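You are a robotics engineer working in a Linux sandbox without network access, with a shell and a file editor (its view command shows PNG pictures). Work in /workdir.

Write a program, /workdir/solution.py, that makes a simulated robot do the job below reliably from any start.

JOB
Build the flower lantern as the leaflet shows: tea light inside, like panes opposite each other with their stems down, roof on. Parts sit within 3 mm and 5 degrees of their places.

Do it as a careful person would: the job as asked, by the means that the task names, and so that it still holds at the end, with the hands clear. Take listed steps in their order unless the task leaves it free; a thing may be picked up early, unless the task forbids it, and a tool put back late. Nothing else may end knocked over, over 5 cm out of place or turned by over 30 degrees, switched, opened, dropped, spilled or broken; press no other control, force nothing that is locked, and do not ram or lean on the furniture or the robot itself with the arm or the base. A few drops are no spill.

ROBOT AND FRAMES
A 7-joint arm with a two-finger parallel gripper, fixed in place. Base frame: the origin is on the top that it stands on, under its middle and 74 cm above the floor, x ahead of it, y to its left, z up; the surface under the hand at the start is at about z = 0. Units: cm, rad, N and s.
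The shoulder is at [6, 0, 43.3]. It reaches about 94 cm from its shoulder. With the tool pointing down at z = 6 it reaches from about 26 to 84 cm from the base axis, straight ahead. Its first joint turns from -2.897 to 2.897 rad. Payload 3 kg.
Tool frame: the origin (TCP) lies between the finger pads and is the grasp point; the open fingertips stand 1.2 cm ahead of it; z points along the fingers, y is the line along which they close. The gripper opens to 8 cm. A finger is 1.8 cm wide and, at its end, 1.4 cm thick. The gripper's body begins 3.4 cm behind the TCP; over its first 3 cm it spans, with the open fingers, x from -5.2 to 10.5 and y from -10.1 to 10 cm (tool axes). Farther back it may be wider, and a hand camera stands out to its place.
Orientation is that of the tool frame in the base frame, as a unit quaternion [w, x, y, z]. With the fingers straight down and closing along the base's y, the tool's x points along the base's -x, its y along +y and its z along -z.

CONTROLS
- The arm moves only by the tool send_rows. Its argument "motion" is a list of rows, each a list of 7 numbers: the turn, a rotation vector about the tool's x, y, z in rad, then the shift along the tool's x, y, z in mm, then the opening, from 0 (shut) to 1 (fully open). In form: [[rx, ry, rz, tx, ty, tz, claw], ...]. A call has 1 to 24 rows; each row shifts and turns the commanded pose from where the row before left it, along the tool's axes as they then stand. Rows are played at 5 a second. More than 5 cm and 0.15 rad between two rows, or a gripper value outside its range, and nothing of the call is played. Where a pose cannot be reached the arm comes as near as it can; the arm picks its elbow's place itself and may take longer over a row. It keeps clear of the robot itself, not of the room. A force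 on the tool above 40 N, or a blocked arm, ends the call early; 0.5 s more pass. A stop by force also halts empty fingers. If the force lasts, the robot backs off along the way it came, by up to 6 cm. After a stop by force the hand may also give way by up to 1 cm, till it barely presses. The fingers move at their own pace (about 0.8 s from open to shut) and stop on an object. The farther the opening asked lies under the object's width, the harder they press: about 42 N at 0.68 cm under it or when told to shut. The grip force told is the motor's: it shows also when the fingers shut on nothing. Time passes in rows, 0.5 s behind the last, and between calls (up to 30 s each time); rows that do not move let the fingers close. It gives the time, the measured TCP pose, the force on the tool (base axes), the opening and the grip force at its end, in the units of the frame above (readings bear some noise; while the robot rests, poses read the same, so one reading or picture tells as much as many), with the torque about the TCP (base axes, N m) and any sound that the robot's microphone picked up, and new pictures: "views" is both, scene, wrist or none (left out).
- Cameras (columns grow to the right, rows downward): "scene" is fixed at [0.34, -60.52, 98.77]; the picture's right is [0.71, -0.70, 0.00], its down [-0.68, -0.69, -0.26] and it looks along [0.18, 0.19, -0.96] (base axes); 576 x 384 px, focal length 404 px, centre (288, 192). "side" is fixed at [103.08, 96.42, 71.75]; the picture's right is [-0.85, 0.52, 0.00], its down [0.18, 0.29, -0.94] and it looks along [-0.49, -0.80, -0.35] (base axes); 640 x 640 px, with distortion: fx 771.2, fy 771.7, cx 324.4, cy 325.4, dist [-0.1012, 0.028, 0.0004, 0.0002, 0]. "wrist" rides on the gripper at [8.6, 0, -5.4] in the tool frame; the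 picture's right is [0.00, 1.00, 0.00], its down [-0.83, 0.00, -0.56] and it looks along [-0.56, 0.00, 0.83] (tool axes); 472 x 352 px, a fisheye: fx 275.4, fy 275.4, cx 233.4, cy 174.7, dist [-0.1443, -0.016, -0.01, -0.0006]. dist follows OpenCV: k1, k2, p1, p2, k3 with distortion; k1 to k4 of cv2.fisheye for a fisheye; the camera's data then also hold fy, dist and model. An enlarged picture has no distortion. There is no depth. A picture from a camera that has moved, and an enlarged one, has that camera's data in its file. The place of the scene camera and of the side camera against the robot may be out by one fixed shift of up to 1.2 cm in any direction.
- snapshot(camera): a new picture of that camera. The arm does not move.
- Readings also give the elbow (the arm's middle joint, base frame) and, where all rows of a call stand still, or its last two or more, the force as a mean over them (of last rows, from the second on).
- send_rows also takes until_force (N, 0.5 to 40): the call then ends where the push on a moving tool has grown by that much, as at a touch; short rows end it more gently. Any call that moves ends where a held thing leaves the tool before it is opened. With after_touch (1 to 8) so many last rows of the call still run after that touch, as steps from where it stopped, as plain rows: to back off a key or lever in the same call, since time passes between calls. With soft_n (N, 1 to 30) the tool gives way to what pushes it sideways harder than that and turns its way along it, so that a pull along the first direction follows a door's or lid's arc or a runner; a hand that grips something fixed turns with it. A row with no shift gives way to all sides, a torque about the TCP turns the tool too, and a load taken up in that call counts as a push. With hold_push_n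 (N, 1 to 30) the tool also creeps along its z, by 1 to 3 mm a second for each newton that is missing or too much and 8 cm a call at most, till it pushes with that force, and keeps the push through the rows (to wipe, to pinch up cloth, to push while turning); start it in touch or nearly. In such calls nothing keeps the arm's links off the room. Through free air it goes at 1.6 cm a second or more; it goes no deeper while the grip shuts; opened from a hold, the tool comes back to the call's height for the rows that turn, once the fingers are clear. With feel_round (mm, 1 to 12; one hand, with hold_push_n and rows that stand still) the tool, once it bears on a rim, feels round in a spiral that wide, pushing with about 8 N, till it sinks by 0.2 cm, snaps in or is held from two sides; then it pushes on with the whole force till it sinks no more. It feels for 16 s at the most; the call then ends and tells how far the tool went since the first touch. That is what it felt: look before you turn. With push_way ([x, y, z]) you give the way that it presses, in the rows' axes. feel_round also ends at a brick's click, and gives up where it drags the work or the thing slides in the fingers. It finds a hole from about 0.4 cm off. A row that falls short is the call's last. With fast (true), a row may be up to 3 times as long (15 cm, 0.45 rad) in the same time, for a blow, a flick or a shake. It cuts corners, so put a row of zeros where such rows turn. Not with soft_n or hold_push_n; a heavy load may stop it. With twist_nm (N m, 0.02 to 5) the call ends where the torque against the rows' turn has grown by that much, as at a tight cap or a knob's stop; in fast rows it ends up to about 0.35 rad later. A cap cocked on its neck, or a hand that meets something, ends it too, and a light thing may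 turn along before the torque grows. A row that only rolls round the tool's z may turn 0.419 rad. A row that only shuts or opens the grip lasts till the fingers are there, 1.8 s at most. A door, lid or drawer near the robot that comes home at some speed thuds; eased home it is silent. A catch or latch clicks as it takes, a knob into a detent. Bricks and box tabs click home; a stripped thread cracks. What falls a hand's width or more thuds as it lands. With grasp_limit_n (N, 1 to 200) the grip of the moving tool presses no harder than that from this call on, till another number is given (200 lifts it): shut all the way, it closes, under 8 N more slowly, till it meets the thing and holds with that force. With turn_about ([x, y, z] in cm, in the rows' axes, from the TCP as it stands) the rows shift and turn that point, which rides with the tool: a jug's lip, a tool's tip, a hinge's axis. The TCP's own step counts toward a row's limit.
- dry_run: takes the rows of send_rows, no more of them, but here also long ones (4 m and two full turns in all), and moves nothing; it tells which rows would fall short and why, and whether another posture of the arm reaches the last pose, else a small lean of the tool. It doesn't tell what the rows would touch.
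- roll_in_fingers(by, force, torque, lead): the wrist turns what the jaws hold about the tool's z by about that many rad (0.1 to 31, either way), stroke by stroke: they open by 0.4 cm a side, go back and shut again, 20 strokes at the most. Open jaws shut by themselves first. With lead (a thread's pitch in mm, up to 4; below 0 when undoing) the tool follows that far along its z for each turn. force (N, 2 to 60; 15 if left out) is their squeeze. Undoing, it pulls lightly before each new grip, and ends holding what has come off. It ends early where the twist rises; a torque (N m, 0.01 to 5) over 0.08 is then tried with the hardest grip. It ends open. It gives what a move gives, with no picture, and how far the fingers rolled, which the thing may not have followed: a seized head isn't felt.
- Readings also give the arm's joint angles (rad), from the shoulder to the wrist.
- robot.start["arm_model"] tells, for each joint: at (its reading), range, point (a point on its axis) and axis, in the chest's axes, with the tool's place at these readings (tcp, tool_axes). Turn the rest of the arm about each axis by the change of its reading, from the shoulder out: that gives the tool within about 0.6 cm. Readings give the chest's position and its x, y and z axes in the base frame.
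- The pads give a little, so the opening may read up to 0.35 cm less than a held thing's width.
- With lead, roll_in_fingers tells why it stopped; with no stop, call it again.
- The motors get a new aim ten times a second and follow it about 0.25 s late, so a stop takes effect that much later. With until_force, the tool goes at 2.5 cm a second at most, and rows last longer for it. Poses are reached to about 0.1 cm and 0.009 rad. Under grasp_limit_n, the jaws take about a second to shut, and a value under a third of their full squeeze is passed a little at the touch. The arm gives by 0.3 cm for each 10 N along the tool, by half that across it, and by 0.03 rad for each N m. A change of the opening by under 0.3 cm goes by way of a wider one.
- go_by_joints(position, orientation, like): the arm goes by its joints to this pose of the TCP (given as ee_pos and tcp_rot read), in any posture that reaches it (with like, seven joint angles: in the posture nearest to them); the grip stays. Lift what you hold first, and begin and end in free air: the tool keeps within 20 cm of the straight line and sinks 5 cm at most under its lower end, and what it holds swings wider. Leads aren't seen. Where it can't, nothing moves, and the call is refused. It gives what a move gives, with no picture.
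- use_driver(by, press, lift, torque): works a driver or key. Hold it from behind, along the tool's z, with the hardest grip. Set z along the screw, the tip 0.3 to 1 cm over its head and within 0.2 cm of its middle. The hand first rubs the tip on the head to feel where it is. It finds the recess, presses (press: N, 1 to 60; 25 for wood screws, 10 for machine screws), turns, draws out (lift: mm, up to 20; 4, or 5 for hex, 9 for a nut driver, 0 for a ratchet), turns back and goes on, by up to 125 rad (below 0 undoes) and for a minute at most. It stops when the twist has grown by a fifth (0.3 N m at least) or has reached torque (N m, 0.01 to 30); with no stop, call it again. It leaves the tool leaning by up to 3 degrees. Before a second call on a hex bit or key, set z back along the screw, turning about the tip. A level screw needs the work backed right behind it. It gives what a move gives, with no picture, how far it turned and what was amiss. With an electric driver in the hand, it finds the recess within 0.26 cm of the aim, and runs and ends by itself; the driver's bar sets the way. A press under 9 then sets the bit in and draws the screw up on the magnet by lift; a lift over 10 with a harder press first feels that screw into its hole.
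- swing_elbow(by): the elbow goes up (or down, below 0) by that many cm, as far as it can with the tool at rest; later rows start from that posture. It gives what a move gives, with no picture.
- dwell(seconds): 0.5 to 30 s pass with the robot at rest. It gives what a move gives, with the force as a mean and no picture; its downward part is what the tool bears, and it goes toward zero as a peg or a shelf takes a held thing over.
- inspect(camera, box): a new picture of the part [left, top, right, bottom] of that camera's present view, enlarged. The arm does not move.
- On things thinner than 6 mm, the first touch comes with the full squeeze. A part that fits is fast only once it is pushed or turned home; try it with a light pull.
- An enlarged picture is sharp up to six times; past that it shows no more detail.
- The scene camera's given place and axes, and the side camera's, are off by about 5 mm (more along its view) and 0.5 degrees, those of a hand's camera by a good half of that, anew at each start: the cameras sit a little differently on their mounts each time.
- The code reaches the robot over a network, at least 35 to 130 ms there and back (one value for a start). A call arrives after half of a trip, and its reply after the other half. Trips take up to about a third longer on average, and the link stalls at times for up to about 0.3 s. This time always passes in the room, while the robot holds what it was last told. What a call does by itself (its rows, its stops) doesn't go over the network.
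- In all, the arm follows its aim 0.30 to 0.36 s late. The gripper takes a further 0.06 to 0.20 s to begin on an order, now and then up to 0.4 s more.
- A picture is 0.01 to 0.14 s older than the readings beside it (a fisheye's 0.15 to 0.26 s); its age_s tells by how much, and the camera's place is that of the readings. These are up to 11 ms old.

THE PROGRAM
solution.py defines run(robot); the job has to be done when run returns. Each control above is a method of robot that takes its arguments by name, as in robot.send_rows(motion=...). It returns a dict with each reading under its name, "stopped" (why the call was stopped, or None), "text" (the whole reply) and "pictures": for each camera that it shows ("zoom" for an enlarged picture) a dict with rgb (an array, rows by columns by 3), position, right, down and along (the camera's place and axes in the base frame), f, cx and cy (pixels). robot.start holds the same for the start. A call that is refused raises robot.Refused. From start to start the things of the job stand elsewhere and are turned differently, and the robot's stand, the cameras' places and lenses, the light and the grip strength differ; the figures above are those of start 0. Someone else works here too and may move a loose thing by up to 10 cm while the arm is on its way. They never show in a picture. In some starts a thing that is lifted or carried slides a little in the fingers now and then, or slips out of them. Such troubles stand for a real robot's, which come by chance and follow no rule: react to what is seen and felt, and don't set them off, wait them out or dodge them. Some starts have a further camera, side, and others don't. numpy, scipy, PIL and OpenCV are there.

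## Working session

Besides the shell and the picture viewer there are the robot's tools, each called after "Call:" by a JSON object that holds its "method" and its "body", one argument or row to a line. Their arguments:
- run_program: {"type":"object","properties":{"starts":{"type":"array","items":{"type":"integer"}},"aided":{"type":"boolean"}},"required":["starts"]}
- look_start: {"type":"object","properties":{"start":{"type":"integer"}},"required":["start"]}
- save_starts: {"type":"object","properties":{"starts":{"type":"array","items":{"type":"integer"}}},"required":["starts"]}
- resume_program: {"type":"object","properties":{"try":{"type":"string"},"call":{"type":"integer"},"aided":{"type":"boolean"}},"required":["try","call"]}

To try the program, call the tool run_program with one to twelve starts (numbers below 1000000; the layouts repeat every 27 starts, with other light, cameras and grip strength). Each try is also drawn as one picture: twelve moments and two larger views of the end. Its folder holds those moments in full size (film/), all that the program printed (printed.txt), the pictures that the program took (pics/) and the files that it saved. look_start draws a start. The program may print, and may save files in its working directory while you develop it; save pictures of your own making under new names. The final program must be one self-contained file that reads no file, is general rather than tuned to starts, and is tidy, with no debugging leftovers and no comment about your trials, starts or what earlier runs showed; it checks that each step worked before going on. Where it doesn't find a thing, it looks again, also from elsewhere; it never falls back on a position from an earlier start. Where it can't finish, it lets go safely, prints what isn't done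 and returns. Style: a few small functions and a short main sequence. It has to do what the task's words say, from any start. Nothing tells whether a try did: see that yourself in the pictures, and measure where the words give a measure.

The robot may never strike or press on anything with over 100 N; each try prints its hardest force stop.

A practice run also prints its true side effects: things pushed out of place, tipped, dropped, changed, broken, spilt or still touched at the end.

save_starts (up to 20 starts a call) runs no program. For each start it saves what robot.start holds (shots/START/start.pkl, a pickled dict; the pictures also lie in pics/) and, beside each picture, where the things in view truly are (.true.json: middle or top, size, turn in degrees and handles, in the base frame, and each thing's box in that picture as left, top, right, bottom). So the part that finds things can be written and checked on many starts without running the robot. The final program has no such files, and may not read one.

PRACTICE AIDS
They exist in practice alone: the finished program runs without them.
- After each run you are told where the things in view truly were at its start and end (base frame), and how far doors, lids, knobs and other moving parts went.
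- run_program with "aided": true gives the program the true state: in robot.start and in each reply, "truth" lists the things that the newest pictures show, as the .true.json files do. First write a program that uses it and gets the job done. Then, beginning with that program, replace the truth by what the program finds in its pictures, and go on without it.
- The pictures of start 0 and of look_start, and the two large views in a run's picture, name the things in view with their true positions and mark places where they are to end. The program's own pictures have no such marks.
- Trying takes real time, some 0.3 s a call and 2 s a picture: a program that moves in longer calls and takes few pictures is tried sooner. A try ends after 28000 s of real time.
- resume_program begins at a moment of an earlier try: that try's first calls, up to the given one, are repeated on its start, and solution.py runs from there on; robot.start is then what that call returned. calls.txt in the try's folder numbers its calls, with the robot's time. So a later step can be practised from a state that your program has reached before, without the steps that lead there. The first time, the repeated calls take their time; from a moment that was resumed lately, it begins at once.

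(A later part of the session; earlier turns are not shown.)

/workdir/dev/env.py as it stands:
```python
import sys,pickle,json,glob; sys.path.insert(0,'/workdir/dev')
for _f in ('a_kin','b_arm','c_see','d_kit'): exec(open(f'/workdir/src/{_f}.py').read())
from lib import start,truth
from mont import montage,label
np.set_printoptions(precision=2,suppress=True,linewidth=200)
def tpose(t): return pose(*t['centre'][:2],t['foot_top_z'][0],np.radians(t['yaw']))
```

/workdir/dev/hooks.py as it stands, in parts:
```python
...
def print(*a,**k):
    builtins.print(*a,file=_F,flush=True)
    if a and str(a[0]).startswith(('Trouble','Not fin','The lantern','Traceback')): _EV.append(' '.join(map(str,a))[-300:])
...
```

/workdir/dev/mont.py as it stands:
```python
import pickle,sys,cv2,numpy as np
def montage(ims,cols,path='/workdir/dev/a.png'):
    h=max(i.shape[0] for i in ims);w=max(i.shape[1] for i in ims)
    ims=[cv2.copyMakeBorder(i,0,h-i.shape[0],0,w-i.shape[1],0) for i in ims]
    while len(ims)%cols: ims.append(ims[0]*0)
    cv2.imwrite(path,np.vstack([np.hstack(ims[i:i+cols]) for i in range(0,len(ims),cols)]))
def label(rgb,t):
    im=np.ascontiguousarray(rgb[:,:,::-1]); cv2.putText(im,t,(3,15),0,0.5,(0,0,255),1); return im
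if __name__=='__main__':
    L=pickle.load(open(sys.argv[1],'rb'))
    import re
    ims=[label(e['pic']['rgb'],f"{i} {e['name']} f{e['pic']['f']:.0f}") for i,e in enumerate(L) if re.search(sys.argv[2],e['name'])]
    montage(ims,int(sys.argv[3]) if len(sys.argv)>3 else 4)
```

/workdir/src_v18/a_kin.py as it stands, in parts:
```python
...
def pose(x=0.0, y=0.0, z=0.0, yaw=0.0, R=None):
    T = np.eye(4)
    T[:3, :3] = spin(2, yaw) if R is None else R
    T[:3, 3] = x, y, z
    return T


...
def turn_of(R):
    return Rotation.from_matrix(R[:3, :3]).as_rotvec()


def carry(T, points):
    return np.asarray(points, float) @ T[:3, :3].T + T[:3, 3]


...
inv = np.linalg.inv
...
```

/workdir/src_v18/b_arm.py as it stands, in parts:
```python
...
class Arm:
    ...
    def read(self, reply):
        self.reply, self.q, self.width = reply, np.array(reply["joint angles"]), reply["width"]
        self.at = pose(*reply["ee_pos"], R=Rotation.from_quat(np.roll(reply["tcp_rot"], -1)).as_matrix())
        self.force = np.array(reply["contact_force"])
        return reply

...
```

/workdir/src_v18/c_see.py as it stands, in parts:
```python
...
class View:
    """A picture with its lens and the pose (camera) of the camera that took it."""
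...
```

```bash
cd /workdir && cat src/e_bench.py
```

```text
# ---------------------------------------------------------------- seeing what is where

CROWDED = (pose(z=13.5), (200, 200, 13.5))  # the space in which things may stand
LOW = (pose(z=7), (200, 200, 7))  # and that in which small ones may
FLAT = (0.4, 0.4, 0, 0, 0, 0.04)  # how far a fit may shift and turn a thing, along and about its x, y and z
ROUGH = (0.4, 0.4, 0.4, 0, 0, 0.04)
TILTED = (0.2, 0.2, 0, 0.015, 0.015, 0.03)
SNUG = (0.15, 0.15, 0.08, 0.01, 0.01, 0.03)
STAY = [np.eye(4)]
NEARBY = np.array([pose(x, y, 0, yaw) for x in np.linspace(-3, 3, 21) for y in np.linspace(-3, 3, 21)
                   for yaw in np.linspace(-0.16, 0.16, 9)])
CLOSE_BY = np.array([pose(x, y, 0, yaw) for x in np.linspace(-1.2, 1.2, 31) for y in np.linspace(-1.2, 1.2, 31)
                     for yaw in np.linspace(-0.04, 0.04, 5)])
TOUR = [(0, 42), (0, 60), (0.55, 52), (-0.55, 52), (0.9, 36), (-0.9, 36), (1.2, 55), (-1.2, 55), (0.25, 34), (-0.25, 34),
        (1.8, 42), (-1.8, 42)]  # where to look from: bearing and distance from the shoulder


def azimuth(point):
    return np.arctan2(point[1], point[0] - SHOULDER[0])


def lookout(angle, radius):
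    return np.array([SHOULDER[0] + radius * np.cos(angle), radius * np.sin(angle), 0])


class Bench:
    """The things on the table as they were last seen, and the ways to look at them."""

    def __init__(self, robot):
        self.robot, self.arm, self.lens = robot, Arm(robot), robot.start["pictures"]["wrist"]
        self.mount = inv(self.arm.at) @ View(self.lens).camera
        self.base, self.leaflet = Thing(BASE), Thing(LEAFLET)
        self.holder = Thing(HOLDER, parts=[Thing(POST, hole) for hole in HOLES])
        self.rack = Thing(RACK, parts=[Thing(FERN, slot) for slot in SLOTS])
        self.missing = [self.leaflet, self.base, self.rack, self.holder, Thing(ROOF), Thing(LIGHT)]
        self.found, self.bearing = [], azimuth(self.arm.at[:, 3])
        self.held, self.in_hand = None, None
        self.stray = None  # a part that left the fingers and hasn't been seen since

    def things(self):
        return [thing for whole in self.found for thing in whole.family()]

    def loose(self, *kinds):
        return [t for t in self.things() if t.kind in kinds and t not in self.base.parts]

    def take_away(self, part):
        for group in [self.found] + [whole.parts for whole in self.found]:
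            if part in group:
                group.remove(part)

    def boxes(self, skip=None):
        return [box for t in self.things() if t is not skip for box in t.boxes()]

    def riders(self):
        """Spheres round the fingers and what they hold."""
        if self.held is None:
            return finger_balls(self.arm.opening)
        spheres = self.held.kind.spheres()
        spheres[:, :3] = carry(self.in_hand, spheres[:, :3])
        return np.vstack([finger_balls(self.arm.width), spheres])

    def hiders(self, thing):
        """The shapes that may stand between the camera and a thing."""
        shapes = [(t.kind.shape, t.place) for t in self.things() if t not in thing.family()]
        if self.held not in (None, thing):
            shapes.append((self.held.kind.shape, self.arm.at @ self.in_hand))
        return shapes + [(hand_shape(self.arm.width), self.arm.at)]

    def view_from(self, point, distance, yaws, leans=(0, 0.3, -0.3), boxes=None):
        """Brings the hand's camera to a distance from a point, with the handiest of these yaws and leans."""
        boxes, riders, options = boxes or self.boxes(), self.riders(), []
        for yaw in yaws:
            for lean in leans:
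                T = hand_down(0, 0, 0, yaw, lean)
                T[:3, 3] = point - carry(T @ self.mount, [0, -0.1 * distance, distance])
                if hand_gap(T, boxes, riders) > 2:
                    score, q = best_posture([T], boxes, riders, self.arm.q)
                    options.append((score - 0.1 * abs(lean - leans[0]), q))
        score, q = max(options, key=lambda o: o[0], default=(-np.inf, None))
        if score == -np.inf:
            if distance > 55:
                raise Trouble("there is no place to look from")
            return self.view_from(point, distance + 6, yaws, leans, boxes)
        self.arm.travel(q, boxes, riders)
        self.arm.rest()

    def picture(self, *things):
        """A new picture of the hand's camera, enlarged on the things if they are small in it."""
        wide = View(self.lens, self.arm.at @ self.mount)
        surroundings = [t.middle() + circle(5.5, 0, 12) @ wide.camera[:3, :3].T for t in things]
        pixels = wide.project(np.vstack([np.zeros((0, 3))] + surroundings + [t.outline() for t in things]))
        pixels = pixels[wide.shows(pixels, -50)]
        if len(pixels) and np.ptp(pixels, axis=0).max() < 320:
            box = np.r_[np.clip(pixels.min(0) - 14, 0, wide.size - 60), np.clip(pixels.max(0) + 14, 60, wide.size)]
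            reply = self.robot.inspect(camera="wrist", box=box.astype(int).tolist())
            return View(reply["pictures"]["zoom"], wide.camera)
        return View(self.robot.snapshot(camera="wrist")["pictures"]["wrist"], wide.camera)

    def search(self, thing, view, moves, pivot):
        """Of many moves about a pivot, the one after which a thing's edges show best in a picture."""
        edges = edges_in_sight(view, thing.shapes(), self.hiders(thing))
        return moves[clearest(view, *edges, pivot @ moves @ inv(pivot))]

    def locate(self, thing, view, spread, guesses=STAY, pivot=None, reaches=(12, 8, 5, 3, 2, 2)):
        """Fits a thing's edges to a picture, from each guessed move about the pivot.

        The first guess is favoured. If the thing is plainly there, moves it to where it is seen and gives the share
        of its edges that show, else 0."""
        hiders, pivot = self.hiders(thing), thing.place if pivot is None else pivot
        free = np.eye(6)[np.flatnonzero(spread)]

        def fit_from(guess):
            first = pivot @ guess @ inv(pivot)

            def move(x):
                return pivot @ guess @ nudge(x @ free) @ inv(pivot @ guess)

            edges = edges_in_sight(view, [(shape, first @ T) for shape, T in thing.shapes()], hiders)
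            x, share = fit([(view, *edges, move)], free @ spread, reaches)
            return share, move(x) @ first

        fits = [fit_from(guess) for guess in guesses]
        share, move = max(fits, key=lambda f: f[0] + 0.06 * (f is fits[0] and f[0] >= thing.kind.plain))
        thing.share = share  # DEV
        if share < thing.kind.plain:
            return 0.0
        thing.move(move)
        return share

    def in_view(self, thing, view):
        return in_sight(view, thing.outline(), self.hiders(thing)).mean() > 0.65

    def colour_match(self, thing, view):
        """How well the picture shows a thing's colours where it is thought to be (0 to 1)."""
        hiders, match = thing.shapes() + self.hiders(thing), []
        for name, points in thing.kind.spots.items():
            points = carry(thing.place, points)
            points = points[in_sight(view, points, hiders)]
            match += [likeness(view.sample(view.tones, view.project(points)), name).mean()] if len(points) else []
        return min(match, default=0)

    def confirm(self, thing, rough, wide):
        """Whether a wide and an enlarged picture show a thing's colours and edges near this rough place."""
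        before = thing.place
        turn = wrap(yaw_of(rough) - yaw_of(before), 2 * np.pi / thing.kind.turns)
        thing.move(pose(*rough[:3, 3], yaw_of(before) + turn) @ inv(before))
        if (self.in_view(thing, wide)
                and self.locate(thing, wide, ROUGH, [self.search(thing, wide, NEARBY, rough)], rough, (4, 3, 2, 2))
                and self.in_view(thing, wide) and self.colour_match(thing, wide) > thing.kind.vivid
                and self.locate(thing, self.picture(thing), ROUGH)):
            thing.move(pose(z=-thing.place[2, 3]))
            return True
        thing.move(before @ inv(thing.place))
        return False

    def survey(self, sought):
        """Finds the things anew from high above, and looks from further places while a sought one is missing."""
        known = list(self.found)
        boxes = self.boxes() + [LOW] if self.leaflet in known else [CROWDED]
        self.found = [t for t in known if t is self.leaflet]
        self.missing = [t for t in known if t is not self.leaflet] + self.missing
        lookouts = [lookout(self.bearing + turn + self.arm.rng.uniform(-0.1, 0.1), radius) for turn, radius in TOUR]
        for spot in (p for p in lookouts if abs(azimuth(p)) < 2.1):
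            self.view_from(spot, 50, azimuth(spot) + np.arange(-2, 3) * 0.6, (0.6,), boxes)
            wide, boxes = self.picture(), [CROWDED]
            if self.leaflet in self.found:
                self.confirm(self.leaflet, self.leaflet.place, wide)
            for thing in list(self.missing):
                last_place = [thing.place] * (thing in known)
                if any(self.confirm(thing, place, wide)
                       for place in chain(last_place, likely_places(wide, thing.kind, self.boxes() + MOUNT[2:]))):
                    self.missing.remove(thing)
                    self.found.append(thing)
            if not set(sought) & set(self.missing):
                break
        if self.found:
            self.bearing = azimuth(np.mean([t.middle() for t in self.found], 0))
        for thing in set(sought) & set(self.missing) - {self.stray}:
            raise Trouble(f"the {thing.kind.name} isn't to be seen")

    def calibrate(self):
        """Measures how the camera sits on the hand, and the base's place, from three sides of the base."""
        base, shots, first = self.base, [], yaw_of(self.arm.at)

        def shift(x):
            return base.place @ pose(x[6], x[7], 0, x[8]) @ inv(base.place)

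        for k in range(3):
            self.view_from(base.middle(), 26, first + k * 2.1 + np.array([0, 0.35, -0.35]), boxes=self.boxes() + [LOW])
            view = self.picture(base)
            shots.append((view, *edges_in_sight(view, base.shapes(), self.hiders(base)),
                          lambda x, camera=view.camera: camera @ inv(camera @ nudge(x[:6])) @ shift(x)))
        x, share = fit(shots, [0.3] * 3 + [0.006] * 3 + [0.3, 0.3, 0.03], (20, 16, 12, 8, 5, 3, 2, 2))
        if share < 0.7:
            raise Trouble("the base isn't where it was")
        self.mount = self.mount @ nudge(x[:6])
        base.move(shift(x))

    def read_flower(self, pane, view):
        """Tells a fern pane from a daisy pane by the colours on its face; False if the picture leaves it open."""
        points = carry(pane.place, [(x, 0, z) for x in np.linspace(-2.6, 2.6, 14) for z in np.linspace(1, 9.6, 22)])
        points = points[in_sight(view, points, self.hiders(pane))]
        if len(points) < 60 or abs((inv(pane.place) @ view.camera)[1, 3]) < 4:
            return False
        tones = view.sample(view.tones, view.project(points))
        green, pink = likeness(tones, "green").mean(), likeness(tones, "pink").mean()
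        pane.kind = FERN if green > pink else DAISY
        return max(green, pink) > 1.6 * min(green, pink)

    def read_grooves(self, post, view):
        """Turns a post's frame to its grooves, which show as notches in its top; False if the picture leaves it open."""
        patch, notches = rectangle(0.09, 0.12, POST_LENGTH, 0.68), []
        for side in SIDES:
            points = carry(post.place @ side, [patch + [0, y, 0] for y in (0, -0.56, 0.56)])
            if not in_sight(view, points.reshape(-1, 3), self.hiders(post)).all():
                return False
            middle, *corners = view.sample(view.smooth, view.project(points))
            notches.append(min(np.linalg.norm(middle - corner.mean(0), axis=1).mean() for corner in corners))
        pairs = np.minimum(notches, np.roll(notches, -1))
        post.place = post.place @ SIDES[pairs.argmax()]
        return pairs.max() > 0.2 + 1.5 * np.roll(notches, -pairs.argmax())[2:].max()

    def take_stock(self, store):
        """Looks closely at the posts' holder or the panes' rack: what stands in it, and how it is turned."""
        kinds, stands = ((POST,), HOLES) if store is self.holder else ((FERN, DAISY), SLOTS)
        read = self.read_grooves if store is self.holder else self.read_flower
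        yaws = np.pi / 6 * np.array([2, 3, 4, 8, 9, 10] + [0, 6] * (store is self.holder))
        yaws += yaw_of(store.place) + self.arm.rng.uniform(-0.15, 0.15)
        taken, unseen = sum(t.kind in kinds for t in self.base.parts + [self.held] if t), []
        for look in range(3 if taken < 4 else 0):
            self.view_from(store.middle() + 6 * UP, 28, yaws, boxes=self.boxes() + [LOW])
            view = self.picture(store)
            yaws = [y for y in yaws if abs(wrap(y - yaw_of(self.arm.at))) > 1] or yaws
            if look == 0:
                if not self.locate(store, view, FLAT, STAY + [self.search(store, view, CLOSE_BY, store.place)]):
                    raise Trouble(f"the {store.kind.name} isn't where it was")
                store.parts = [Thing(kinds[0], store.place @ stand) for stand in stands]
                unseen = list(store.parts)
            for part in list(unseen):
                if self.locate(part, view, TILTED) and read(part, view):
                    unseen.remove(part)
            if len(unseen) <= taken:
                break
        store.parts = [part for part in store.parts if part not in unseen]
        if len(unseen) > taken + (self.stray is not None and self.stray.kind in kinds):
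            raise Trouble(f"not all parts in the {store.kind.name} are plain to see")
```

```bash
cd /workdir && cat src/f_job.py; ls src; cat dev/mk.sh
```

```text
# ---------------------------------------------------------------- building

RISE = 4.4  # the hand pauses this far over a grip
SLIDES = [pose(z=-drop) for drop in np.arange(0, 2.2, 0.3)]


class Builder(Bench):
    """Picks parts up and sets them in their seats."""

    def __init__(self, robot):
        super().__init__(robot)
        self.calibrated, self.whim, self.origin, self.gripped = False, 0.0, None, None

    def plan_seat(self, in_hand, targets, near, skip=None):
        """The handiest of the (seat, pose) targets for a part held so: score, seat, pose and the posture above it."""
        boxes, plans = self.boxes(skip), [(-np.inf, None, None, None)]
        for lift, cost in ((3.2, 0), (1.6, 0.1)):
            for seat, T in targets:
                way = [moved(self.base.place @ T, z=h) @ inv(in_hand) for h in (seat.depth + lift, seat.depth / 2, 0)]
                score, q = best_posture(way, boxes, np.zeros((0, 4)), near)
                plans.append((score - cost, seat, T, q))
            if max(p[0] for p in plans) > 0.15:
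                break
        return max(plans, key=lambda p: p[0])

    def plan_grip(self, part, targets):
        """The best grip with which the part can be both taken and set in, and the posture above it."""
        boxes, fingers, picks = self.boxes(part), finger_balls(part.kind.width + 1.7), []
        for grip, cost in part.kind.grips:
            score, q = best_posture([moved(part.place @ grip, z=RISE), part.place @ grip], boxes, fingers, self.arm.q)
            picks.append((score - cost + self.arm.rng.normal(0, self.whim), grip, q))
        plans = []
        for score, grip, q in sorted(picks, key=lambda p: -p[0]):
            if score == -np.inf or sum(p[0] > -np.inf for p in plans) >= 5:
                break
            plans.append((score + self.plan_seat(inv(grip), targets, q, part)[0], grip, q))
        score, grip, q = max(plans, key=lambda p: p[0], default=(-np.inf, None, None))
        if score == -np.inf:
            raise Trouble(f"the {part.kind.name} can't be gripped so that it can be set in")
        return grip, q

    def see_held(self):
        """Checks that the part is still in the fingers, and measures how it sits there."""
        part, arm = self.held, self.arm
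        if arm.width < part.kind.width / 2:
            raise Trouble(f"the {part.kind.name} has slipped out")
        part.place = arm.at @ self.gripped
        view, spread = self.picture(part), (0.15, 0.05, 0.1, 0.01, 0.03, 0.02)
        slides = [self.gripped @ slide @ inv(self.gripped) for slide in SLIDES]
        swings = [nudge([0, 0, 0, 0, turn, 0]) @ slide for turn in np.arange(-0.4, 0.41, 0.08) for slide in slides[::2]]
        if (self.locate(part, view, spread, slides + [self.in_hand @ inv(self.gripped)], arm.at)
                or self.locate(part, view, spread, swings, arm.at)):
            self.in_hand = inv(arm.at) @ part.place
        part.place = arm.at @ self.in_hand

    def pick(self, part, targets):
        arm, kind = self.arm, part.kind
        grip, q = self.plan_grip(part, targets)
        arm.grip(kind.width + 1.7)
        arm.travel(q, self.boxes(), self.riders())
        arm.line(moved(part.place @ grip, z=RISE))
        view = self.picture(part)
        guesses = STAY + [self.search(part, view, CLOSE_BY, part.place)] * (part in self.found)
        if not self.locate(part, view, (0.2, 0.2, 0, 0.003, 0.003, 0.03), guesses):
            raise Trouble(f"the {kind.name} isn't where it was")
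        arm.line(moved(part.place @ grip, z=RISE - 0.7))
        if not arm.line(part.place @ grip, step=0.5, until_force=7):
            raise Trouble(f"the fingers don't get round the {kind.name}")
        if not kind.width * 0.6 < arm.grip(0) < kind.width + 0.3:
            arm.grip(kind.width + 1.7)
            raise Trouble(f"the fingers missed the {kind.name}")
        self.take_away(part)
        self.held, self.origin = part, part.place
        self.in_hand = self.gripped = inv(arm.at) @ part.place
        arm.line(moved(arm.aim, z=RISE), step=0.7)
        self.see_held()
        short = self.origin[2, 3] + RISE - part.place[2, 3]
        if short > 0.7:
            arm.line(moved(arm.aim, z=min(short, 2.5)), step=0.7)

    def lower(self, T, depth):
        """Lowers the held part by feel into a seat that is so deep; tells whether it went home."""
        arm = self.arm

        def off():
            return (arm.at @ self.in_hand - T)[:3, 3]

        free = arm.line(moved(T, z=depth + 0.6) @ inv(self.in_hand), step=0.5, until_force=4)
        for _ in range(3):
            if free and np.linalg.norm(off()[:2]) > 0.04:
                free = arm.line(moved(arm.aim, *(-0.8 * off()[:2]), -0.1), until_force=4)
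        free = free and arm.line(moved(arm.aim, z=depth - 0.6 - off()[2]), step=0.1, until_force=4, rest=2)
        if free and off()[2] > 1.2:
            free = arm.line(moved(arm.aim, z=0.7 - off()[2]), step=0.5, until_force=8, rest=2)
        free = free and arm.line(moved(arm.aim, z=-1.2 - off()[2]), step=0.1, until_force=5, rest=2)
        return not free and off()[2] < 0.25 + 0.04 * depth and arm.width > self.held.kind.width / 2

    def let_go(self):
        part, self.stray, self.held = self.held, self.held, None
        part.place = self.arm.at @ self.in_hand
        self.arm.grip(part.kind.width + 1.2)
        self.arm.line(moved(self.arm.aim, z=RISE + 0.6), step=1)

    def put(self, targets):
        """Sets the held part into one of the targets, looking anew and searching round it at each try."""
        arm, part, planned = self.arm, self.held, None
        for tries in range(20):
            while planned is None or np.linalg.norm(turn_of(inv(planned) @ self.in_hand)) > 0.08:
                planned = self.in_hand
                score, seat, T, q = self.plan_seat(planned, targets, arm.q)
                if score == -np.inf:
                    raise Trouble(f"the {part.kind.name}'s seat can't be reached")
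                arm.travel(q, self.boxes(), self.riders())
                arm.rest()
                self.see_held()
            if not self.locate(self.base, self.picture(self.base), (0.1, 0.1, 0, 0, 0, 0.01), reaches=(8, 5, 3, 2)):
                raise Trouble("the base isn't where it was")
            reach, turn = 0.06 * np.sqrt(max(tries - 1, 0)), 2.4 * tries
            if self.lower(moved(self.base.place @ T, reach * np.cos(turn), reach * np.sin(turn)), seat.depth):
                self.let_go()
                return self.seated(part.kind, [(seat, T)])
            arm.line(moved(arm.aim, z=max(1, seat.depth + 1.4 + T[2, 3] - (arm.at @ self.in_hand)[2, 3])), step=0.7)
            self.see_held()
        raise Trouble(f"the {part.kind.name} doesn't go in")

    def at_home(self, part, depth, view):
        """Whether a picture shows a part where it belongs in a seat that is so deep, rather than standing proud."""
        home, heights = part.place, [pose(z=h) for h in np.arange(0, min(depth, 3) + 0.1, 0.25)]
        seen = self.locate(part, view, SNUG, heights, reaches=(6, 4, 2, 2))
        miss, part.place = inv(home) @ part.place, home
        if part.kind is LIGHT:  # the empty ring has much the same edges, but is dark
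            seen = seen and np.median(view.sample(view.smooth, view.project(carry(home, circle(1.2, 1.8))))) > (
                1.2 * np.median(view.sample(view.smooth, view.project(carry(home, circle(3.3, 0))))))
        return seen and np.linalg.norm(miss[:2, 3]) < 0.25 and miss[2, 3] < 0.35 and np.linalg.norm(miss[:2, 2]) < 0.06

    def seated(self, kind, targets):
        """The seat among the targets in which such a part is seen at home, from here or else from other sides."""
        parts, first = {seat: Thing(kind, self.base.place @ T) for seat, T in targets}, yaw_of(self.arm.at)
        for look in range(4):
            if look:
                self.view_from(self.base.middle() + 7 * UP, 28, first + 1.9 * look + np.array([-1, -0.7, -0.4]))
            view = self.picture(*parts.values())
            for seat, part in parts.items():
                if self.at_home(part, seat.depth, view):
                    self.base.parts.append(part)
                    self.missing, self.stray = [t for t in self.missing if t is not self.stray], None
                    return seat

    def regroup(self):
        """After a trouble: backs off, notes whether the part is still held, and looks at everything again."""
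        arm = self.arm
        arm.rest()
        if self.held and arm.width < self.held.kind.width / 2:
            self.stray, self.held = self.held, None
        if self.stray and self.stray.kind.spots and self.stray not in self.missing:
            self.stray.place = np.eye(4)
            self.missing.append(self.stray)
        if arm.at[2, 3] < 38:
            arm.line(moved(arm.aim, z=min(38 - arm.at[2, 3], 14) if self.found else 38 - arm.at[2, 3]), step=1.5)
        if not self.calibrated:
            self.survey([self.base, self.leaflet])
            self.calibrate()
            self.calibrated = True
        self.survey(self.found + self.missing)
        if self.stray in self.found:
            self.stray = None
        self.take_stock(self.holder)
        self.take_stock(self.rack)
        if self.stray and sum(t.kind is self.stray.kind for t in self.things()) == self.stray.kind.count:
            self.stray = None

    def install(self, kind, seats):
        """Brings a part of this kind into one of the seats, starting over after a trouble; gives that seat."""
        targets = [(seat, T) for seat in seats for T in seat.poses]
        for attempt in range(6):
            self.whim = 0.04 * attempt
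            try:
                if attempt or not self.calibrated:
                    self.regroup()
                if not self.held and not self.stray:
                    if not self.loose(kind):
                        raise Trouble(f"no {kind.name} is to be seen")
                    self.pick(max(self.loose(kind), key=lambda t: np.linalg.norm(t.middle() - SHOULDER)), targets)
                seat = self.put(targets) if self.held else self.seated(kind, targets)
                if seat:
                    return seat
                raise Trouble(f"the {kind.name} isn't seen in its seat")
            except Trouble as trouble:
                print("Trouble:", trouble)
        raise Trouble(f"the {kind.name} isn't in its place")

    def leave(self):
        """Sets down what is still held where it came from, and takes the hand clear."""
        if self.held and self.arm.width > self.held.kind.width / 2:
            seat = Seat([inv(self.base.place) @ self.origin], 2.2)
            try:
                self.put([(seat, seat.poses[0])])
            except Trouble:
                if self.held:
                    self.arm.line(moved(self.arm.aim, z=-self.arm.at[2, 3]), step=0.3, until_force=4)
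                    self.let_go()
        self.arm.line(moved(self.arm.aim, z=5))


def run(robot):
    builder, sockets = Builder(robot), list(SOCKETS)
    steps = [(LIGHT, [RING])] + [(POST, sockets)] * 4
    steps += [(FERN, [GROOVES[0]]), (FERN, [GROOVES[2]]), (DAISY, [GROOVES[1]]), (DAISY, [GROOVES[3]]), (ROOF, [TOP])]
    try:
        while steps:
            kind, seats = steps[0]
            seats.remove(builder.install(kind, seats))
            steps.pop(0)
        print("The lantern is built.")
    except Trouble as trouble:
        print(f"Not finished, as {trouble}. Still to set in:", ", ".join(kind.name for kind, _ in steps))
    builder.leave()
a_kin.py
b_arm.py
c_see.py
d_kit.py
e_bench.py
f_job.py
cd /workdir; cat src/[a-g]_*.py dev/spy.py dev/hooks.py > solution.py; python3 -c "import solution"
```

```bash
cd /workdir && cat dev/far.py dev/hooks.py dev/spy.py dev/sum.py dev/cal.py; ls runs | tail -30
```

```text
exec(open('/workdir/dev/env.py').read())
N={'base':BASE,'light':LIGHT,'grooved':POST,'fern':FERN,'daisy':DAISY,'roof':ROOF,'leaflet':LEAFLET,'post holder':HOLDER,'pane holder':RACK}
for i in (4,16,3):
  th=[Thing(next(k for n,k in N.items() if n in t['name']),tpose(t)) for t in truth(i)]; p=th[1]; boxes=[b for t in th if t is not p for b in t.boxes()]; q0=np.array(start(i)['joint angles'])
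  for ROOM in (92,200):
    r=[(best_posture([moved(p.place@g,z=4.4),p.place@g],boxes,finger_balls(5.45),q0)[0]-c,np.arcsin(g[2,0]),yaw_of(p.place@g)) for g,c in LIGHT.grips]
    r=sorted([x for x in r if x[0]>-9],reverse=True); print(i,ROOM,len(r),np.array(r[:4]).ravel())

import builtins
_F=open('log.txt','w'); _EV=[]
def print(*a,**k):
    builtins.print(*a,file=_F,flush=True)
    if a and str(a[0]).startswith(('Trouble','Not fin','The lantern','Traceback')): _EV.append(' '.join(map(str,a))[-300:])
_NAMES={'base':'base','tea light':'light','post':'grooved','fern pane':'n pane','daisy pane':'y pane','roof':'roof','leaflet':'leaflet','post holder':'post holder','pane rack':'pane holder'}
import sys
def _err(self,thing):
    key=_NAMES.get(thing.kind.name,thing.kind.name[-4:]); key=' pane' if thing.kind in (FERN,DAISY) else key
    T=[t for t in (LOG[-1]['truth'] or LOG[-2]['truth'] or [] if len(LOG)>1 else []) if key in t['name'] and (key!=' pane' or 'holder' not in t['name'])]
    if not T: return ''
    t=min(T,key=lambda t:np.linalg.norm(thing.middle()-t['centre']))
    return f"ERR {(thing.middle()-t['centre']).round(2)} yaw {np.degrees(wrap(yaw_of(thing.place)-np.radians(t['yaw']),2*np.pi/thing.kind.turns)):.1f} tilt {t['tilt']}"
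_locate=Bench.locate
def locate(self,thing,view,*a,**k):
    before=thing.place; ok=_locate(self,thing,view,*a,**k); D=inv(before)@thing.place
    print('LOC',sys._getframe(1).f_code.co_name,thing.kind.name,'ok' if ok else 'NO','%.2f'%thing.share,'pic',[i for i,e in enumerate(LOG) if e['pic'] is view.picture],'f%.0f'%view.f,thing.middle().round(1),'d',D[:3,3].round(2),turn_of(D).round(3),_err(self,thing))
    if LOG: LOG[-1].setdefault('fits',[]).append((thing.kind.name,before,thing.place,view.camera,self.arm.at))
    return ok
import sys
Bench.locate=locate
def _wrap(cls,name,fmt):
    f=getattr(cls,name)
    def g(self,*a,**k):
        r=f(self,*a,**k); print(name.upper(),fmt(self,r,*a)); return r
    setattr(cls,name,g)
_wrap(Builder,'lower',lambda s,r,T,d:f"{r} {s.held.kind.name} {show(inv(T)@s.arm.at@s.in_hand)}")
_wrap(Builder,'plan_grip',lambda s,r,p,t:f"{p.kind.name} h {r[0][2,3]:.1f} lean {np.arcsin(r[0][2,0]):.2f} q {r[1].round(2)}")
_wrap(Bench,'read_flower',lambda s,r,p,v:f"{r} {p.kind.name} {p.middle().round(1)}")
_wrap(Bench,'calibrate',lambda s,r:f"{s.mount[:3,3]} {_err(s,s.base)}")
_wrap(Bench,"survey",lambda s,r,*a:f"missing {[t.kind.name for t in s.missing]}")
_wrap(Bench,'colour_match',lambda s,r,t,v:f'{t.kind.name} {r:.2f} {t.share:.2f} {_err(s,t)}')
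_wrap(Bench,'read_grooves',lambda s,r,t,v:f'{r} {_err(s,t)}')
_run=run
def run(robot):
    try: _run(Spy(robot))
    except Exception: print(traceback.format_exc())
    finally: pickle.dump(LOG,open('log.pkl','wb'))
    builtins.print('\n'.join(_EV))



import pickle, time, traceback
np.set_printoptions(precision=3,suppress=True,linewidth=200)
LOG=[]
class Spy:
    def __init__(s,r): s.r=r; s.start=r.start; s.Refused=r.Refused; s.n=0; s.truth=r.start.get('truth'); s.last=r.start; s.fix()
    def fix(s):
        if 'wrist' not in s.start.get('pictures',{}):
            a=s.r.snapshot(camera='wrist'); b=s.r.snapshot(camera='scene'); s.start=dict(s.start); s.start['pictures']={**a['pictures'],**b['pictures']}; s.start['truth']=b.get('truth')
    def __getattr__(s,name):
        f=getattr(s.r,name)
        def call(**kw):
            s.n+=1
            try: r=f(**kw)
            except s.Refused as e:
                print('  ',s.n,name,'REFUSED',e,np.round(kw.get('position',0),1),'from',np.round(s.last['joint angles'],2),'to',np.round(kw.get('like',0),2)); raise
            if r.get('truth'): s.truth=r['truth']
            for c,p in r.get('pictures',{}).items():
                LOG.append(dict(n=s.n,name=c,pic=p,ee=s.last['ee_pos'],rot=s.last['tcp_rot'],truth=r.get('truth'),kw=kw,width=s.last['width']))
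            if name=='dry_run' and 'fall short' in r['text']: print('  ',s.n,'dry',r['text'][:150])
            if 'ee_pos' in r:
                s.last=r
                extra={k:v for k,v in r.items() if k not in ('text','truth','pictures','time_s','ee_pos','tcp_rot','contact_force','wrist_torque','width','grip_force','joint angles','elbow','chest position','chest axes','stopped') and 'allow' not in k and 'stopped in' not in k}
                F=extra.pop('mean force',r['contact_force'])
                print('  ',s.n,name[:4],r['time_s'],r['ee_pos'],'F',np.round(F,1),'T',r['wrist_torque'],'w',r['width'],r['grip_force'],*(('q',np.array(r['joint angles']).round(2),'dq %.2f'%np.abs(np.array(kw['like'])-r['joint angles']).max()) if 'like' in kw else ()),(r['stopped'] or '')[:60],extra or '')
            return r
        return call
def tpose(t): return pose(*t['centre'][:2],t['foot_top_z'][0],np.radians(t['yaw']))
def show(T): return f"{T[:3,3].round(2)} yaw {np.degrees(yaw_of(T)):.1f} up {T[:2,2].round(3)}"
import sys,re,collections,numpy as np
good=collections.defaultdict(list); bad=collections.defaultdict(list); errs=collections.defaultdict(list)
for d in sys.argv[1:]:
    for l in open(d+'/log.txt'):
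        m=re.match(r'LOC (\S+) (.*?) (ok|NO) (\S+) pic \[(\d*)\] f(\d+).*?ERR \[(.*?)\] yaw (\S+)',l)
        if not m: continue
        who,kind,ok,sh,pic,f,e,yaw=m.groups(); e=np.array(e.split(),float); sh=float(sh); kind=kind.replace('fern ','').replace('daisy ','')
        key=(who+('W' if f=='275' and who=='confirm' else ''),kind); lim=1.0 if who=='confirm' else 0.3
        right=np.linalg.norm(e)<(0.45 if who=="see_held" and kind=="pane" else lim) and (abs(float(yaw))<5 or who=="take_stock")
        (good if right else bad)[key].append(sh)
        if ok=='ok': errs[key].append(np.linalg.norm(e))
        if ok=='ok' and not right and key[0]!='confirmW': print('FALSE+',d[5:],who,kind,sh,'pic',pic,e,yaw)
        if ok=='NO' and right: print('miss',d[5:],who,kind,sh,'pic',pic,'f',f)
for k in sorted(set(good)|set(bad)):
    g,b=np.sort(good[k]),np.sort(bad[k])
    print(*k,'good',len(g),g[:3],np.median(g) if len(g) else '','| bad',len(b),b[::-1][:3],'| maxerr %.2f'%max(errs[k] or [0]))
exec(open('/workdir/dev/env.py').read())
import re
rng=np.random.default_rng(0); res={}
V={'old':(20,16,12,8,5,3,2,2),'wide':(36,30,24,18,12,8,5,3,2,2),'wider':(48,40,32,24,18,12,8,5,3,2,2)}
for d in sorted(glob.glob('runs/018_*')):
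    L=pickle.load(open(d+'/log.pkl','rb'))
    idx=[i for i,e in enumerate(L) if 'fits' not in e and e['name']=='zoom'][:3]
    tb=next(t for e in L for t in e['truth'] or [] if 'base' in t['name']); B0=tpose(tb)
    est=[f[2] for e in L[:idx[0]] for f in e.get('fits',[]) if f[0]=='base' and np.linalg.norm(f[2][:2,3]-B0[:2,3])<2][-1]; est=moved(est,z=-est[2,3])
    for k in range(4):
        B=est if k==0 else est@pose(*rng.normal(0,0.4,2),0,rng.normal(0,0.01)); E=np.eye(4) if k==0 else nudge(np.r_[rng.normal(0,0.25,3),rng.normal(0,0.004,3)])
        shift=lambda x:B@pose(x[6],x[7],0,x[8])@inv(B); shots=[]
        for i in idx:
            v=View(L[i]['pic']); v.camera=v.camera@E
            shots.append((v,*edges_in_sight(v,[(BASE.shape,B)],[]),lambda x,c=v.camera:c@inv(c@nudge(x[:6]))@shift(x)))
        for n,r in V.items():
            x,sh=fit(shots,[0.3]*3+[0.006]*3+[0.3,0.3,0.03],r); res.setdefault(n,[]).append(sh)
            if k==0 and '24020' in d: print(n,sh,x,(est-B0)[:2,3])
for n in res: print(n,np.sort(res[n])[:10],np.median(res[n]))
015_start8
015_start9
016_start10000
016_start1020
016_start11005
016_start12009
016_start2006
016_start3001
016_start4002
016_start5019
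016_start6022
016_start7023
016_start8025
016_start9026
017_start10000
017_start11005
017_start3001
017_start5019
017_start6022
017_start8025
018_start20007
018_start21011
018_start22017
018_start23022
018_start24020
018_start25004
018_start26012
018_start3001
018_start5019
018_start6022
```

```bash
cd /workdir && cat dev/env.py; cat > dev/mountchk.py <<'E'
exec(open('/workdir/dev/env.py').read())
import sys
for d in sys.argv[1:]:
    L=pickle.load(open(d+'/log.pkl','rb'))
    P=[]
    for e in L:
        if e['name'] not in('wrist','zoom'): continue
        T=pose(*e['ee'],R=Rotation.from_quat(np.roll(e['rot'],-1)).as_matrix())
        P.append(carry(inv(T),e['pic']['position']))
    P=np.array(P); m=np.median(P,0); D=np.linalg.norm(P-m,axis=1)
    print(d[5:],m.round(2),len(P),'dev q50 %.3f q90 %.3f max %.3f'%(np.median(D),np.quantile(D,.9),D.max()),[(i,L[i]['n'],round(D[i],2)) for i in np.flatnonzero(D>0.08)][:8])
E
python3 dev/mountchk.py runs/018_*
```

```text
import sys,pickle,json,glob; sys.path.insert(0,'/workdir/dev')
for _f in ('a_kin','b_arm','c_see','d_kit'): exec(open(f'/workdir/src/{_f}.py').read())
from lib import start,truth
from mont import montage,label
np.set_printoptions(precision=2,suppress=True,linewidth=200)
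def tpose(t): return pose(*t['centre'][:2],t['foot_top_z'][0],np.radians(t['yaw']))
018_start20007 [ 8.59  0.   -5.32] 81 dev q50 0.117 q90 0.148 max 0.167 [(np.int64(0), 5, np.float64(0.13)), (np.int64(1), 6, np.float64(0.12)), (np.int64(2), 7, np.float64(0.13)), (np.int64(3), 8, np.float64(0.13)), (np.int64(4), 9, np.float64(0.12)), (np.int64(5), 12, np.float64(0.15)), (np.int64(6), 15, np.float64(0.14)), (np.int64(7), 16, np.float64(0.14))]
018_start21011 [ 8.56 -0.07 -5.33] 71 dev q50 0.140 q90 0.191 max 0.210 [(np.int64(5), 12, np.float64(0.09)), (np.int64(6), 13, np.float64(0.08)), (np.int64(8), 19, np.float64(0.18)), (np.int64(9), 25, np.float64(0.15)), (np.int64(10), 29, np.float64(0.19)), (np.int64(11), 30, np.float64(0.19)), (np.int64(12), 31, np.float64(0.19)), (np.int64(13), 32, np.float64(0.19))]
018_start22017 [ 8.62  0.02 -5.34] 76 dev q50 0.103 q90 0.135 max 0.194 [(np.int64(7), 18, np.float64(0.08)), (np.int64(8), 19, np.float64(0.08)), (np.int64(9), 20, np.float64(0.08)), (np.int64(11), 29, np.float64(0.09)), (np.int64(12), 36, np.float64(0.12)), (np.int64(19), 47, np.float64(0.08)), (np.int64(21), 51, np.float64(0.08)), (np.int64(23), 58, np.float64(0.1))]
018_start23022 [ 8.54 -0.02 -5.34] 72 dev q50 0.097 q90 0.170 max 0.217 [(np.int64(0), 5, np.float64(0.17)), (np.int64(1), 6, np.float64(0.17)), (np.int64(2), 7, np.float64(0.17)), (np.int64(3), 8, np.float64(0.17)), (np.int64(4), 9, np.float64(0.17)), (np.int64(5), 10, np.float64(0.17)), (np.int64(6), 13, np.float64(0.13)), (np.int64(7), 14, np.float64(0.13))]
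018_start24020 [ 8.57  0.01 -5.33] 101 dev q50 0.117 q90 0.153 max 0.209 [(np.int64(0), 5, np.float64(0.13)), (np.int64(1), 6, np.float64(0.13)), (np.int64(2), 7, np.float64(0.13)), (np.int64(3), 8, np.float64(0.13)), (np.int64(4), 9, np.float64(0.13)), (np.int64(5), 10, np.float64(0.13)), (np.int64(6), 13, np.float64(0.11)), (np.int64(7), 16, np.float64(0.14))]
018_start25004 [ 8.58  0.05 -5.36] 74 dev q50 0.065 q90 0.130 max 0.154 [(np.int64(11), 30, np.float64(0.13)), (np.int64(12), 37, np.float64(0.08)), (np.int64(22), 54, np.float64(0.1)), (np.int64(24), 65, np.float64(0.12)), (np.int64(25), 70, np.float64(0.12)), (np.int64(26), 75, np.float64(0.15)), (np.int64(27), 76, np.float64(0.15)), (np.int64(28), 82, np.float64(0.13))]
018_start26012 [ 8.63 -0.02 -5.32] 68 dev q50 0.135 q90 0.173 max 0.181 [(np.int64(4), 11, np.float64(0.1)), (np.int64(5), 16, np.float64(0.16)), (np.int64(6), 21, np.float64(0.16)), (np.int64(7), 25, np.float64(0.17)), (np.int64(8), 26, np.float64(0.18)), (np.int64(9), 27, np.float64(0.17)), (np.int64(10), 28, np.float64(0.17)), (np.int64(11), 29, np.float64(0.18))]
018_start3001 [ 8.55  0.05 -5.33] 121 dev q50 0.110 q90 0.182 max 0.220 [(np.int64(0), 5, np.float64(0.18)), (np.int64(1), 6, np.float64(0.18)), (np.int64(2), 7, np.float64(0.18)), (np.int64(3), 8, np.float64(0.18)), (np.int64(4), 9, np.float64(0.18)), (np.int64(5), 12, np.float64(0.17)), (np.int64(6), 15, np.float64(0.16)), (np.int64(7), 16, np.float64(0.16))]
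018_start5019 [ 8.58  0.01 -5.33] 70 dev q50 0.125 q90 0.169 max 0.196 [(np.int64(0), 5, np.float64(0.11)), (np.int64(1), 6, np.float64(0.11)), (np.int64(2), 7, np.float64(0.11)), (np.int64(3), 8, np.float64(0.11)), (np.int64(4), 9, np.float64(0.11)), (np.int64(5), 10, np.float64(0.11)), (np.int64(6), 13, np.float64(0.18)), (np.int64(7), 18, np.float64(0.09))]
018_start6022 [ 8.62 -0.01 -5.35] 84 dev q50 0.090 q90 0.117 max 0.141 [(np.int64(8), 19, np.float64(0.1)), (np.int64(11), 28, np.float64(0.08)), (np.int64(12), 34, np.float64(0.09)), (np.int64(13), 38, np.float64(0.08)), (np.int64(14), 42, np.float64(0.14)), (np.int64(15), 43, np.float64(0.14)), (np.int64(16), 44, np.float64(0.14)), (np.int64(17), 45, np.float64(0.14))]
```

```bash
cd /workdir && cat > dev/mountchk.py <<'E'
exec(open('/workdir/dev/env.py').read())
import sys,re
np.set_printoptions(precision=3)
for d in sys.argv[1:]:
    L=pickle.load(open(d+'/log.pkl','rb'))
    A=[];b=[];RR=[]
    for e in L:
        if e['name'] not in('wrist','zoom'): continue
        T=pose(*e['ee'],R=Rotation.from_quat(np.roll(e['rot'],-1)).as_matrix())
        A.append(np.hstack([T[:3,:3],np.eye(3)])); b.append(np.array(e['pic']['position'])-T[:3,3])
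        if e['name']=='wrist': RR.append(turn_of(inv(T)@View(e['pic']).camera))
    A=np.vstack(A);b=np.concatenate(b); x=np.linalg.lstsq(A,b,rcond=None)[0]
    cal=[l for l in open(d+'/log.txt') if l.startswith('CALIB')]
    print(d[5:],x,'res %.3f'%(A@x-b).std(),'rot sd',np.std(RR,0),cal[0][10:40])
E
python3 dev/mountchk.py runs/018_*; grep -n -B12 -A3 "Trouble" runs/018_start24020/log.txt | cut -c1-220 | head -40
```

```text
018_start20007 [ 8.622  0.005 -5.408  0.001  0.117 -0.082] res 0.017 rot sd [0.001 0.001 0.001] [ 8.571  0.136 -5.368] ERR [ 0
018_start21011 [ 8.623  0.001 -5.415 -0.065 -0.1   -0.087] res 0.015 rot sd [0.001 0.001 0.001] [ 8.835 -0.011 -5.72 ] ERR [-0
018_start22017 [ 8.621 -0.    -5.415 -0.106 -0.001 -0.074] res 0.015 rot sd [0.001 0.001 0.001] [ 9.192 -0.047 -5.798] ERR [ 0
018_start23022 [ 8.621  0.005 -5.413 -0.063  0.103 -0.083] res 0.016 rot sd [0.001 0.001 0.001] [ 9.046 -0.003 -5.602] ERR [-0
018_start24020 [ 8.62  -0.006 -5.425  0.104  0.055 -0.099] res 0.016 rot sd [0.001 0.003 0.001] [ 9.101 -0.16  -5.391] ERR [-0
018_start25004 [ 8.62   0.006 -5.421 -0.004  0.079 -0.071] res 0.016 rot sd [0.001 0.001 0.   ] [ 8.818  0.249 -5.701] ERR [-0
018_start26012 [ 8.623  0.002 -5.392 -0.089  0.093 -0.076] res 0.017 rot sd [0.001 0.    0.001] [ 8.764 -0.115 -5.493] ERR [-0
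018_start3001 [ 8.624 -0.001 -5.427  0.06  -0.11  -0.101] res 0.016 rot sd [0.001 0.001 0.001] [ 8.968 -0.144 -5.635] ERR [-0
018_start5019 [ 8.621  0.002 -5.436 -0.099  0.066 -0.104] res 0.017 rot sd [0.001 0.    0.001] [ 8.517  0.143 -5.479] ERR [ 0
018_start6022 [ 8.618 -0.001 -5.414  0.013 -0.085 -0.063] res 0.017 rot sd [0.001 0.001 0.001] [ 8.873 -0.231 -6.085] ERR [ 0
29-LOC confirm leaflet ok 0.84 pic [8] f181 [36.5 16.6 13.5] d [-0.16  0.06  0.37] [0.    0.    0.004] ERR [-0.65  0.64  0.23] yaw -0.3 tilt 0
30-SURVEY missing []
31-   18 go_b 17.3 [54.66, -8.47, 28.65] F [-0.8 -0.1 -0.8] T [-0.01, -0.03, 0.03] w 8.01 0.0 q [-0.16  0.08  0.04  2.38 -0.34  0.74 -1.84] dq 0.01  
32-   19 go_b 19.4 [42.07, -32.55, 19.09] F [0.6 0.5 0.2] T [0.01, 0.01, -0.02] w 8.01 0.0 q [-0.72  0.28 -0.01  2.44  0.    0.42 -2.47] dq 0.00  
33-   20 dwel 20.4 [42.07, -32.54, 19.08] F [-0.   0.1 -0.1] T [-0.02, 0.0, -0.03] w 8.01 0.0  
34-   22 go_b 23.1 [42.27, -29.9, 19.14] F [ 0.6 -0.4 -0.5] T [0.03, 0.0, 0.01] w 8.01 0.1 q [-0.62  0.24 -0.07  2.5   0.03  0.4  -1.28] dq 0.04  
35-   23 go_b 25.7 [42.25, -27.18, 19.11] F [ 0.2  0.6 -0.4] T [0.01, 0.05, 0.0] w 8.01 0.0 q [-0.57  0.21 -0.07  2.55  0.03  0.38 -0.07] dq 0.03  
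36-   24 go_b 28.2 [42.05, -24.68, 19.17] F [ 0.2 -0.8  0. ] T [-0.01, -0.01, 0.0] w 8.01 0.0 q [-0.48  0.18 -0.11  2.6   0.05  0.36  1.12] dq 0.06  
37-   25 dwel 29.3 [42.05, -24.68, 19.17] F [0.1 0.  0.3] T [-0.01, -0.04, 0.03] w 8.01 0.1  
38-   27 go_b 31.4 [39.82, -26.09, 19.13] F [ 0.  -0.2 -0.5] T [0.0, -0.04, -0.03] w 8.01 0.1 q [-0.61  0.16 -0.04  2.64  0.02  0.35  0.38] dq 0.03  
39-   28 go_b 33.3 [37.64, -27.29, 19.13] F [0.3 0.  0.2] T [-0.01, 0.01, -0.01] w 8.01 0.1 q [-0.74  0.14  0.02  2.67 -0.01  0.34 -0.35] dq 0.06  
40-   29 dwel 34.4 [37.64, -27.29, 19.13] F [-0.1  0.2 -0. ] T [0.01, 0.02, 0.03] w 8.01 0.1  
41:Trouble: the base isn't where it was
42-   31 dwel 35.7 [37.64, -27.28, 19.13] F [-0.2 -0.2  0.1] T [0.02, -0.01, -0.01] w 8.01 0.0  
43-   32 send 38.6 [37.62, -27.24, 33.15] F [-0.3  0.   0. ] T [-0.01, 0.0, -0.03] w 8.01 0.1  
44-   33 go_b 40.8 [45.51, -4.07, 40.82] F [-0.1  0.2 -1.2] T [-0.03, 0.03, -0.03] w 8.01 0.0 q [ 0.06 -0.4   0.07  2.59 -0.66  1.1  -1.16] dq 0.01  
--
166-LOC take_stock fern pane ok 0.78 pic [40] f518 [63.7 -5.8  6. ] d [ 0.03 -0.    0.  ] [ 0.001  0.001 -0.005] ERR [-0.01  0.   -0.05] yaw -0.8 tilt 0
167-READ_FLOWER True daisy pane [63.7 -5.8  6. ]
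168-   96 go_b 109.8 [60.5, -15.91, 26.94] F [ 0.2 -0.3 -0.9] T [-0.01, 0.03, 0.0] w 8.01 0.1 q [-0.23  0.28 -0.05  2.15  0.02  0.71 -1.34] dq 0.02  
169-   97 dwel 110.9 [60.51, -15.9, 26.95] F [-0. -0.  0.] T [-0.03, -0.04, -0.01] w 8.01 0.1  
170-LOC take_stock fern pane ok 0.85 pic [41] f523 [ 62.  -18.9   6.1] d [-0.03  0.04  0.  ] [ 0.004 -0.001  0.021] ERR [-0.04  0.   -0.05] yaw 0.2 tilt 0
171-READ_FLOWER True fern pane [ 62.  -18.9   6.1]
172-PLAN_GRIP tea light h 1.9 lean 0.00 q [-0.56  0.57 -0.01  2.57 -0.69 -0.01 -2.11]
173-   99 send 113.7 [60.51, -15.91, 26.95] F [-0.  -0.1  0.1] T [0.01, 0.0, 0.02] w 5.38 0.1  
174-   100 go_b 116.1 [41.81, -16.17, 14.31] F [-0.6  0.3 -0.5] T [0.02, -0.02, 0.01] w 5.38 0.2 q [-0.78  0.28  0.26  2.7  -0.42  0.18 -2.36] dq 0.01  
175-   101 go_b 117.5 [41.82, -16.18, 6.25] F [ 0.7 -0.3 -0.4] T [0.01, -0.03, 0.0] w 5.38 0.0 q [-0.57  0.57 -0.    2.57 -0.71 -0.01 -2.09] dq 0.02  
176-   102 send 118.7 [41.81, -16.19, 6.24] F [-0.4  0.2  0. ] T [0.0, 0.02, 0.0] w 5.38 0.1  
177-LOC pick tea light NO 0.08 pic [42] f389 [ 41.8 -16.2   1.9] d [0. 0. 0.] [0. 0. 0.] ERR [-8.67 -0.57 -0.  ] yaw 1.1 tilt 0
178:Trouble: the tea light isn't where it was
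179-   104 dwel 119.9 [41.81, -16.19, 6.24] F [ 0.  -0.  -0.2] T [-0.01, 0.02, 0.03] w 5.38 0.1  
180-   105 send 122.8 [41.9, -16.2, 20.25] F [0.2 0.7 1.1] T [-0.01, 0.0, -0.02] w 5.38 0.1  
181-   106 go_b 124.8 [43.62, -12.9, 28.37] F [-0.1 -0.2  0.7] T [0.0, -0.01, -0.01] w 5.38 0.2 q [-0.61 -0.17  0.38  2.68 -0.38  0.71 -1.86] dq 0.02  
```

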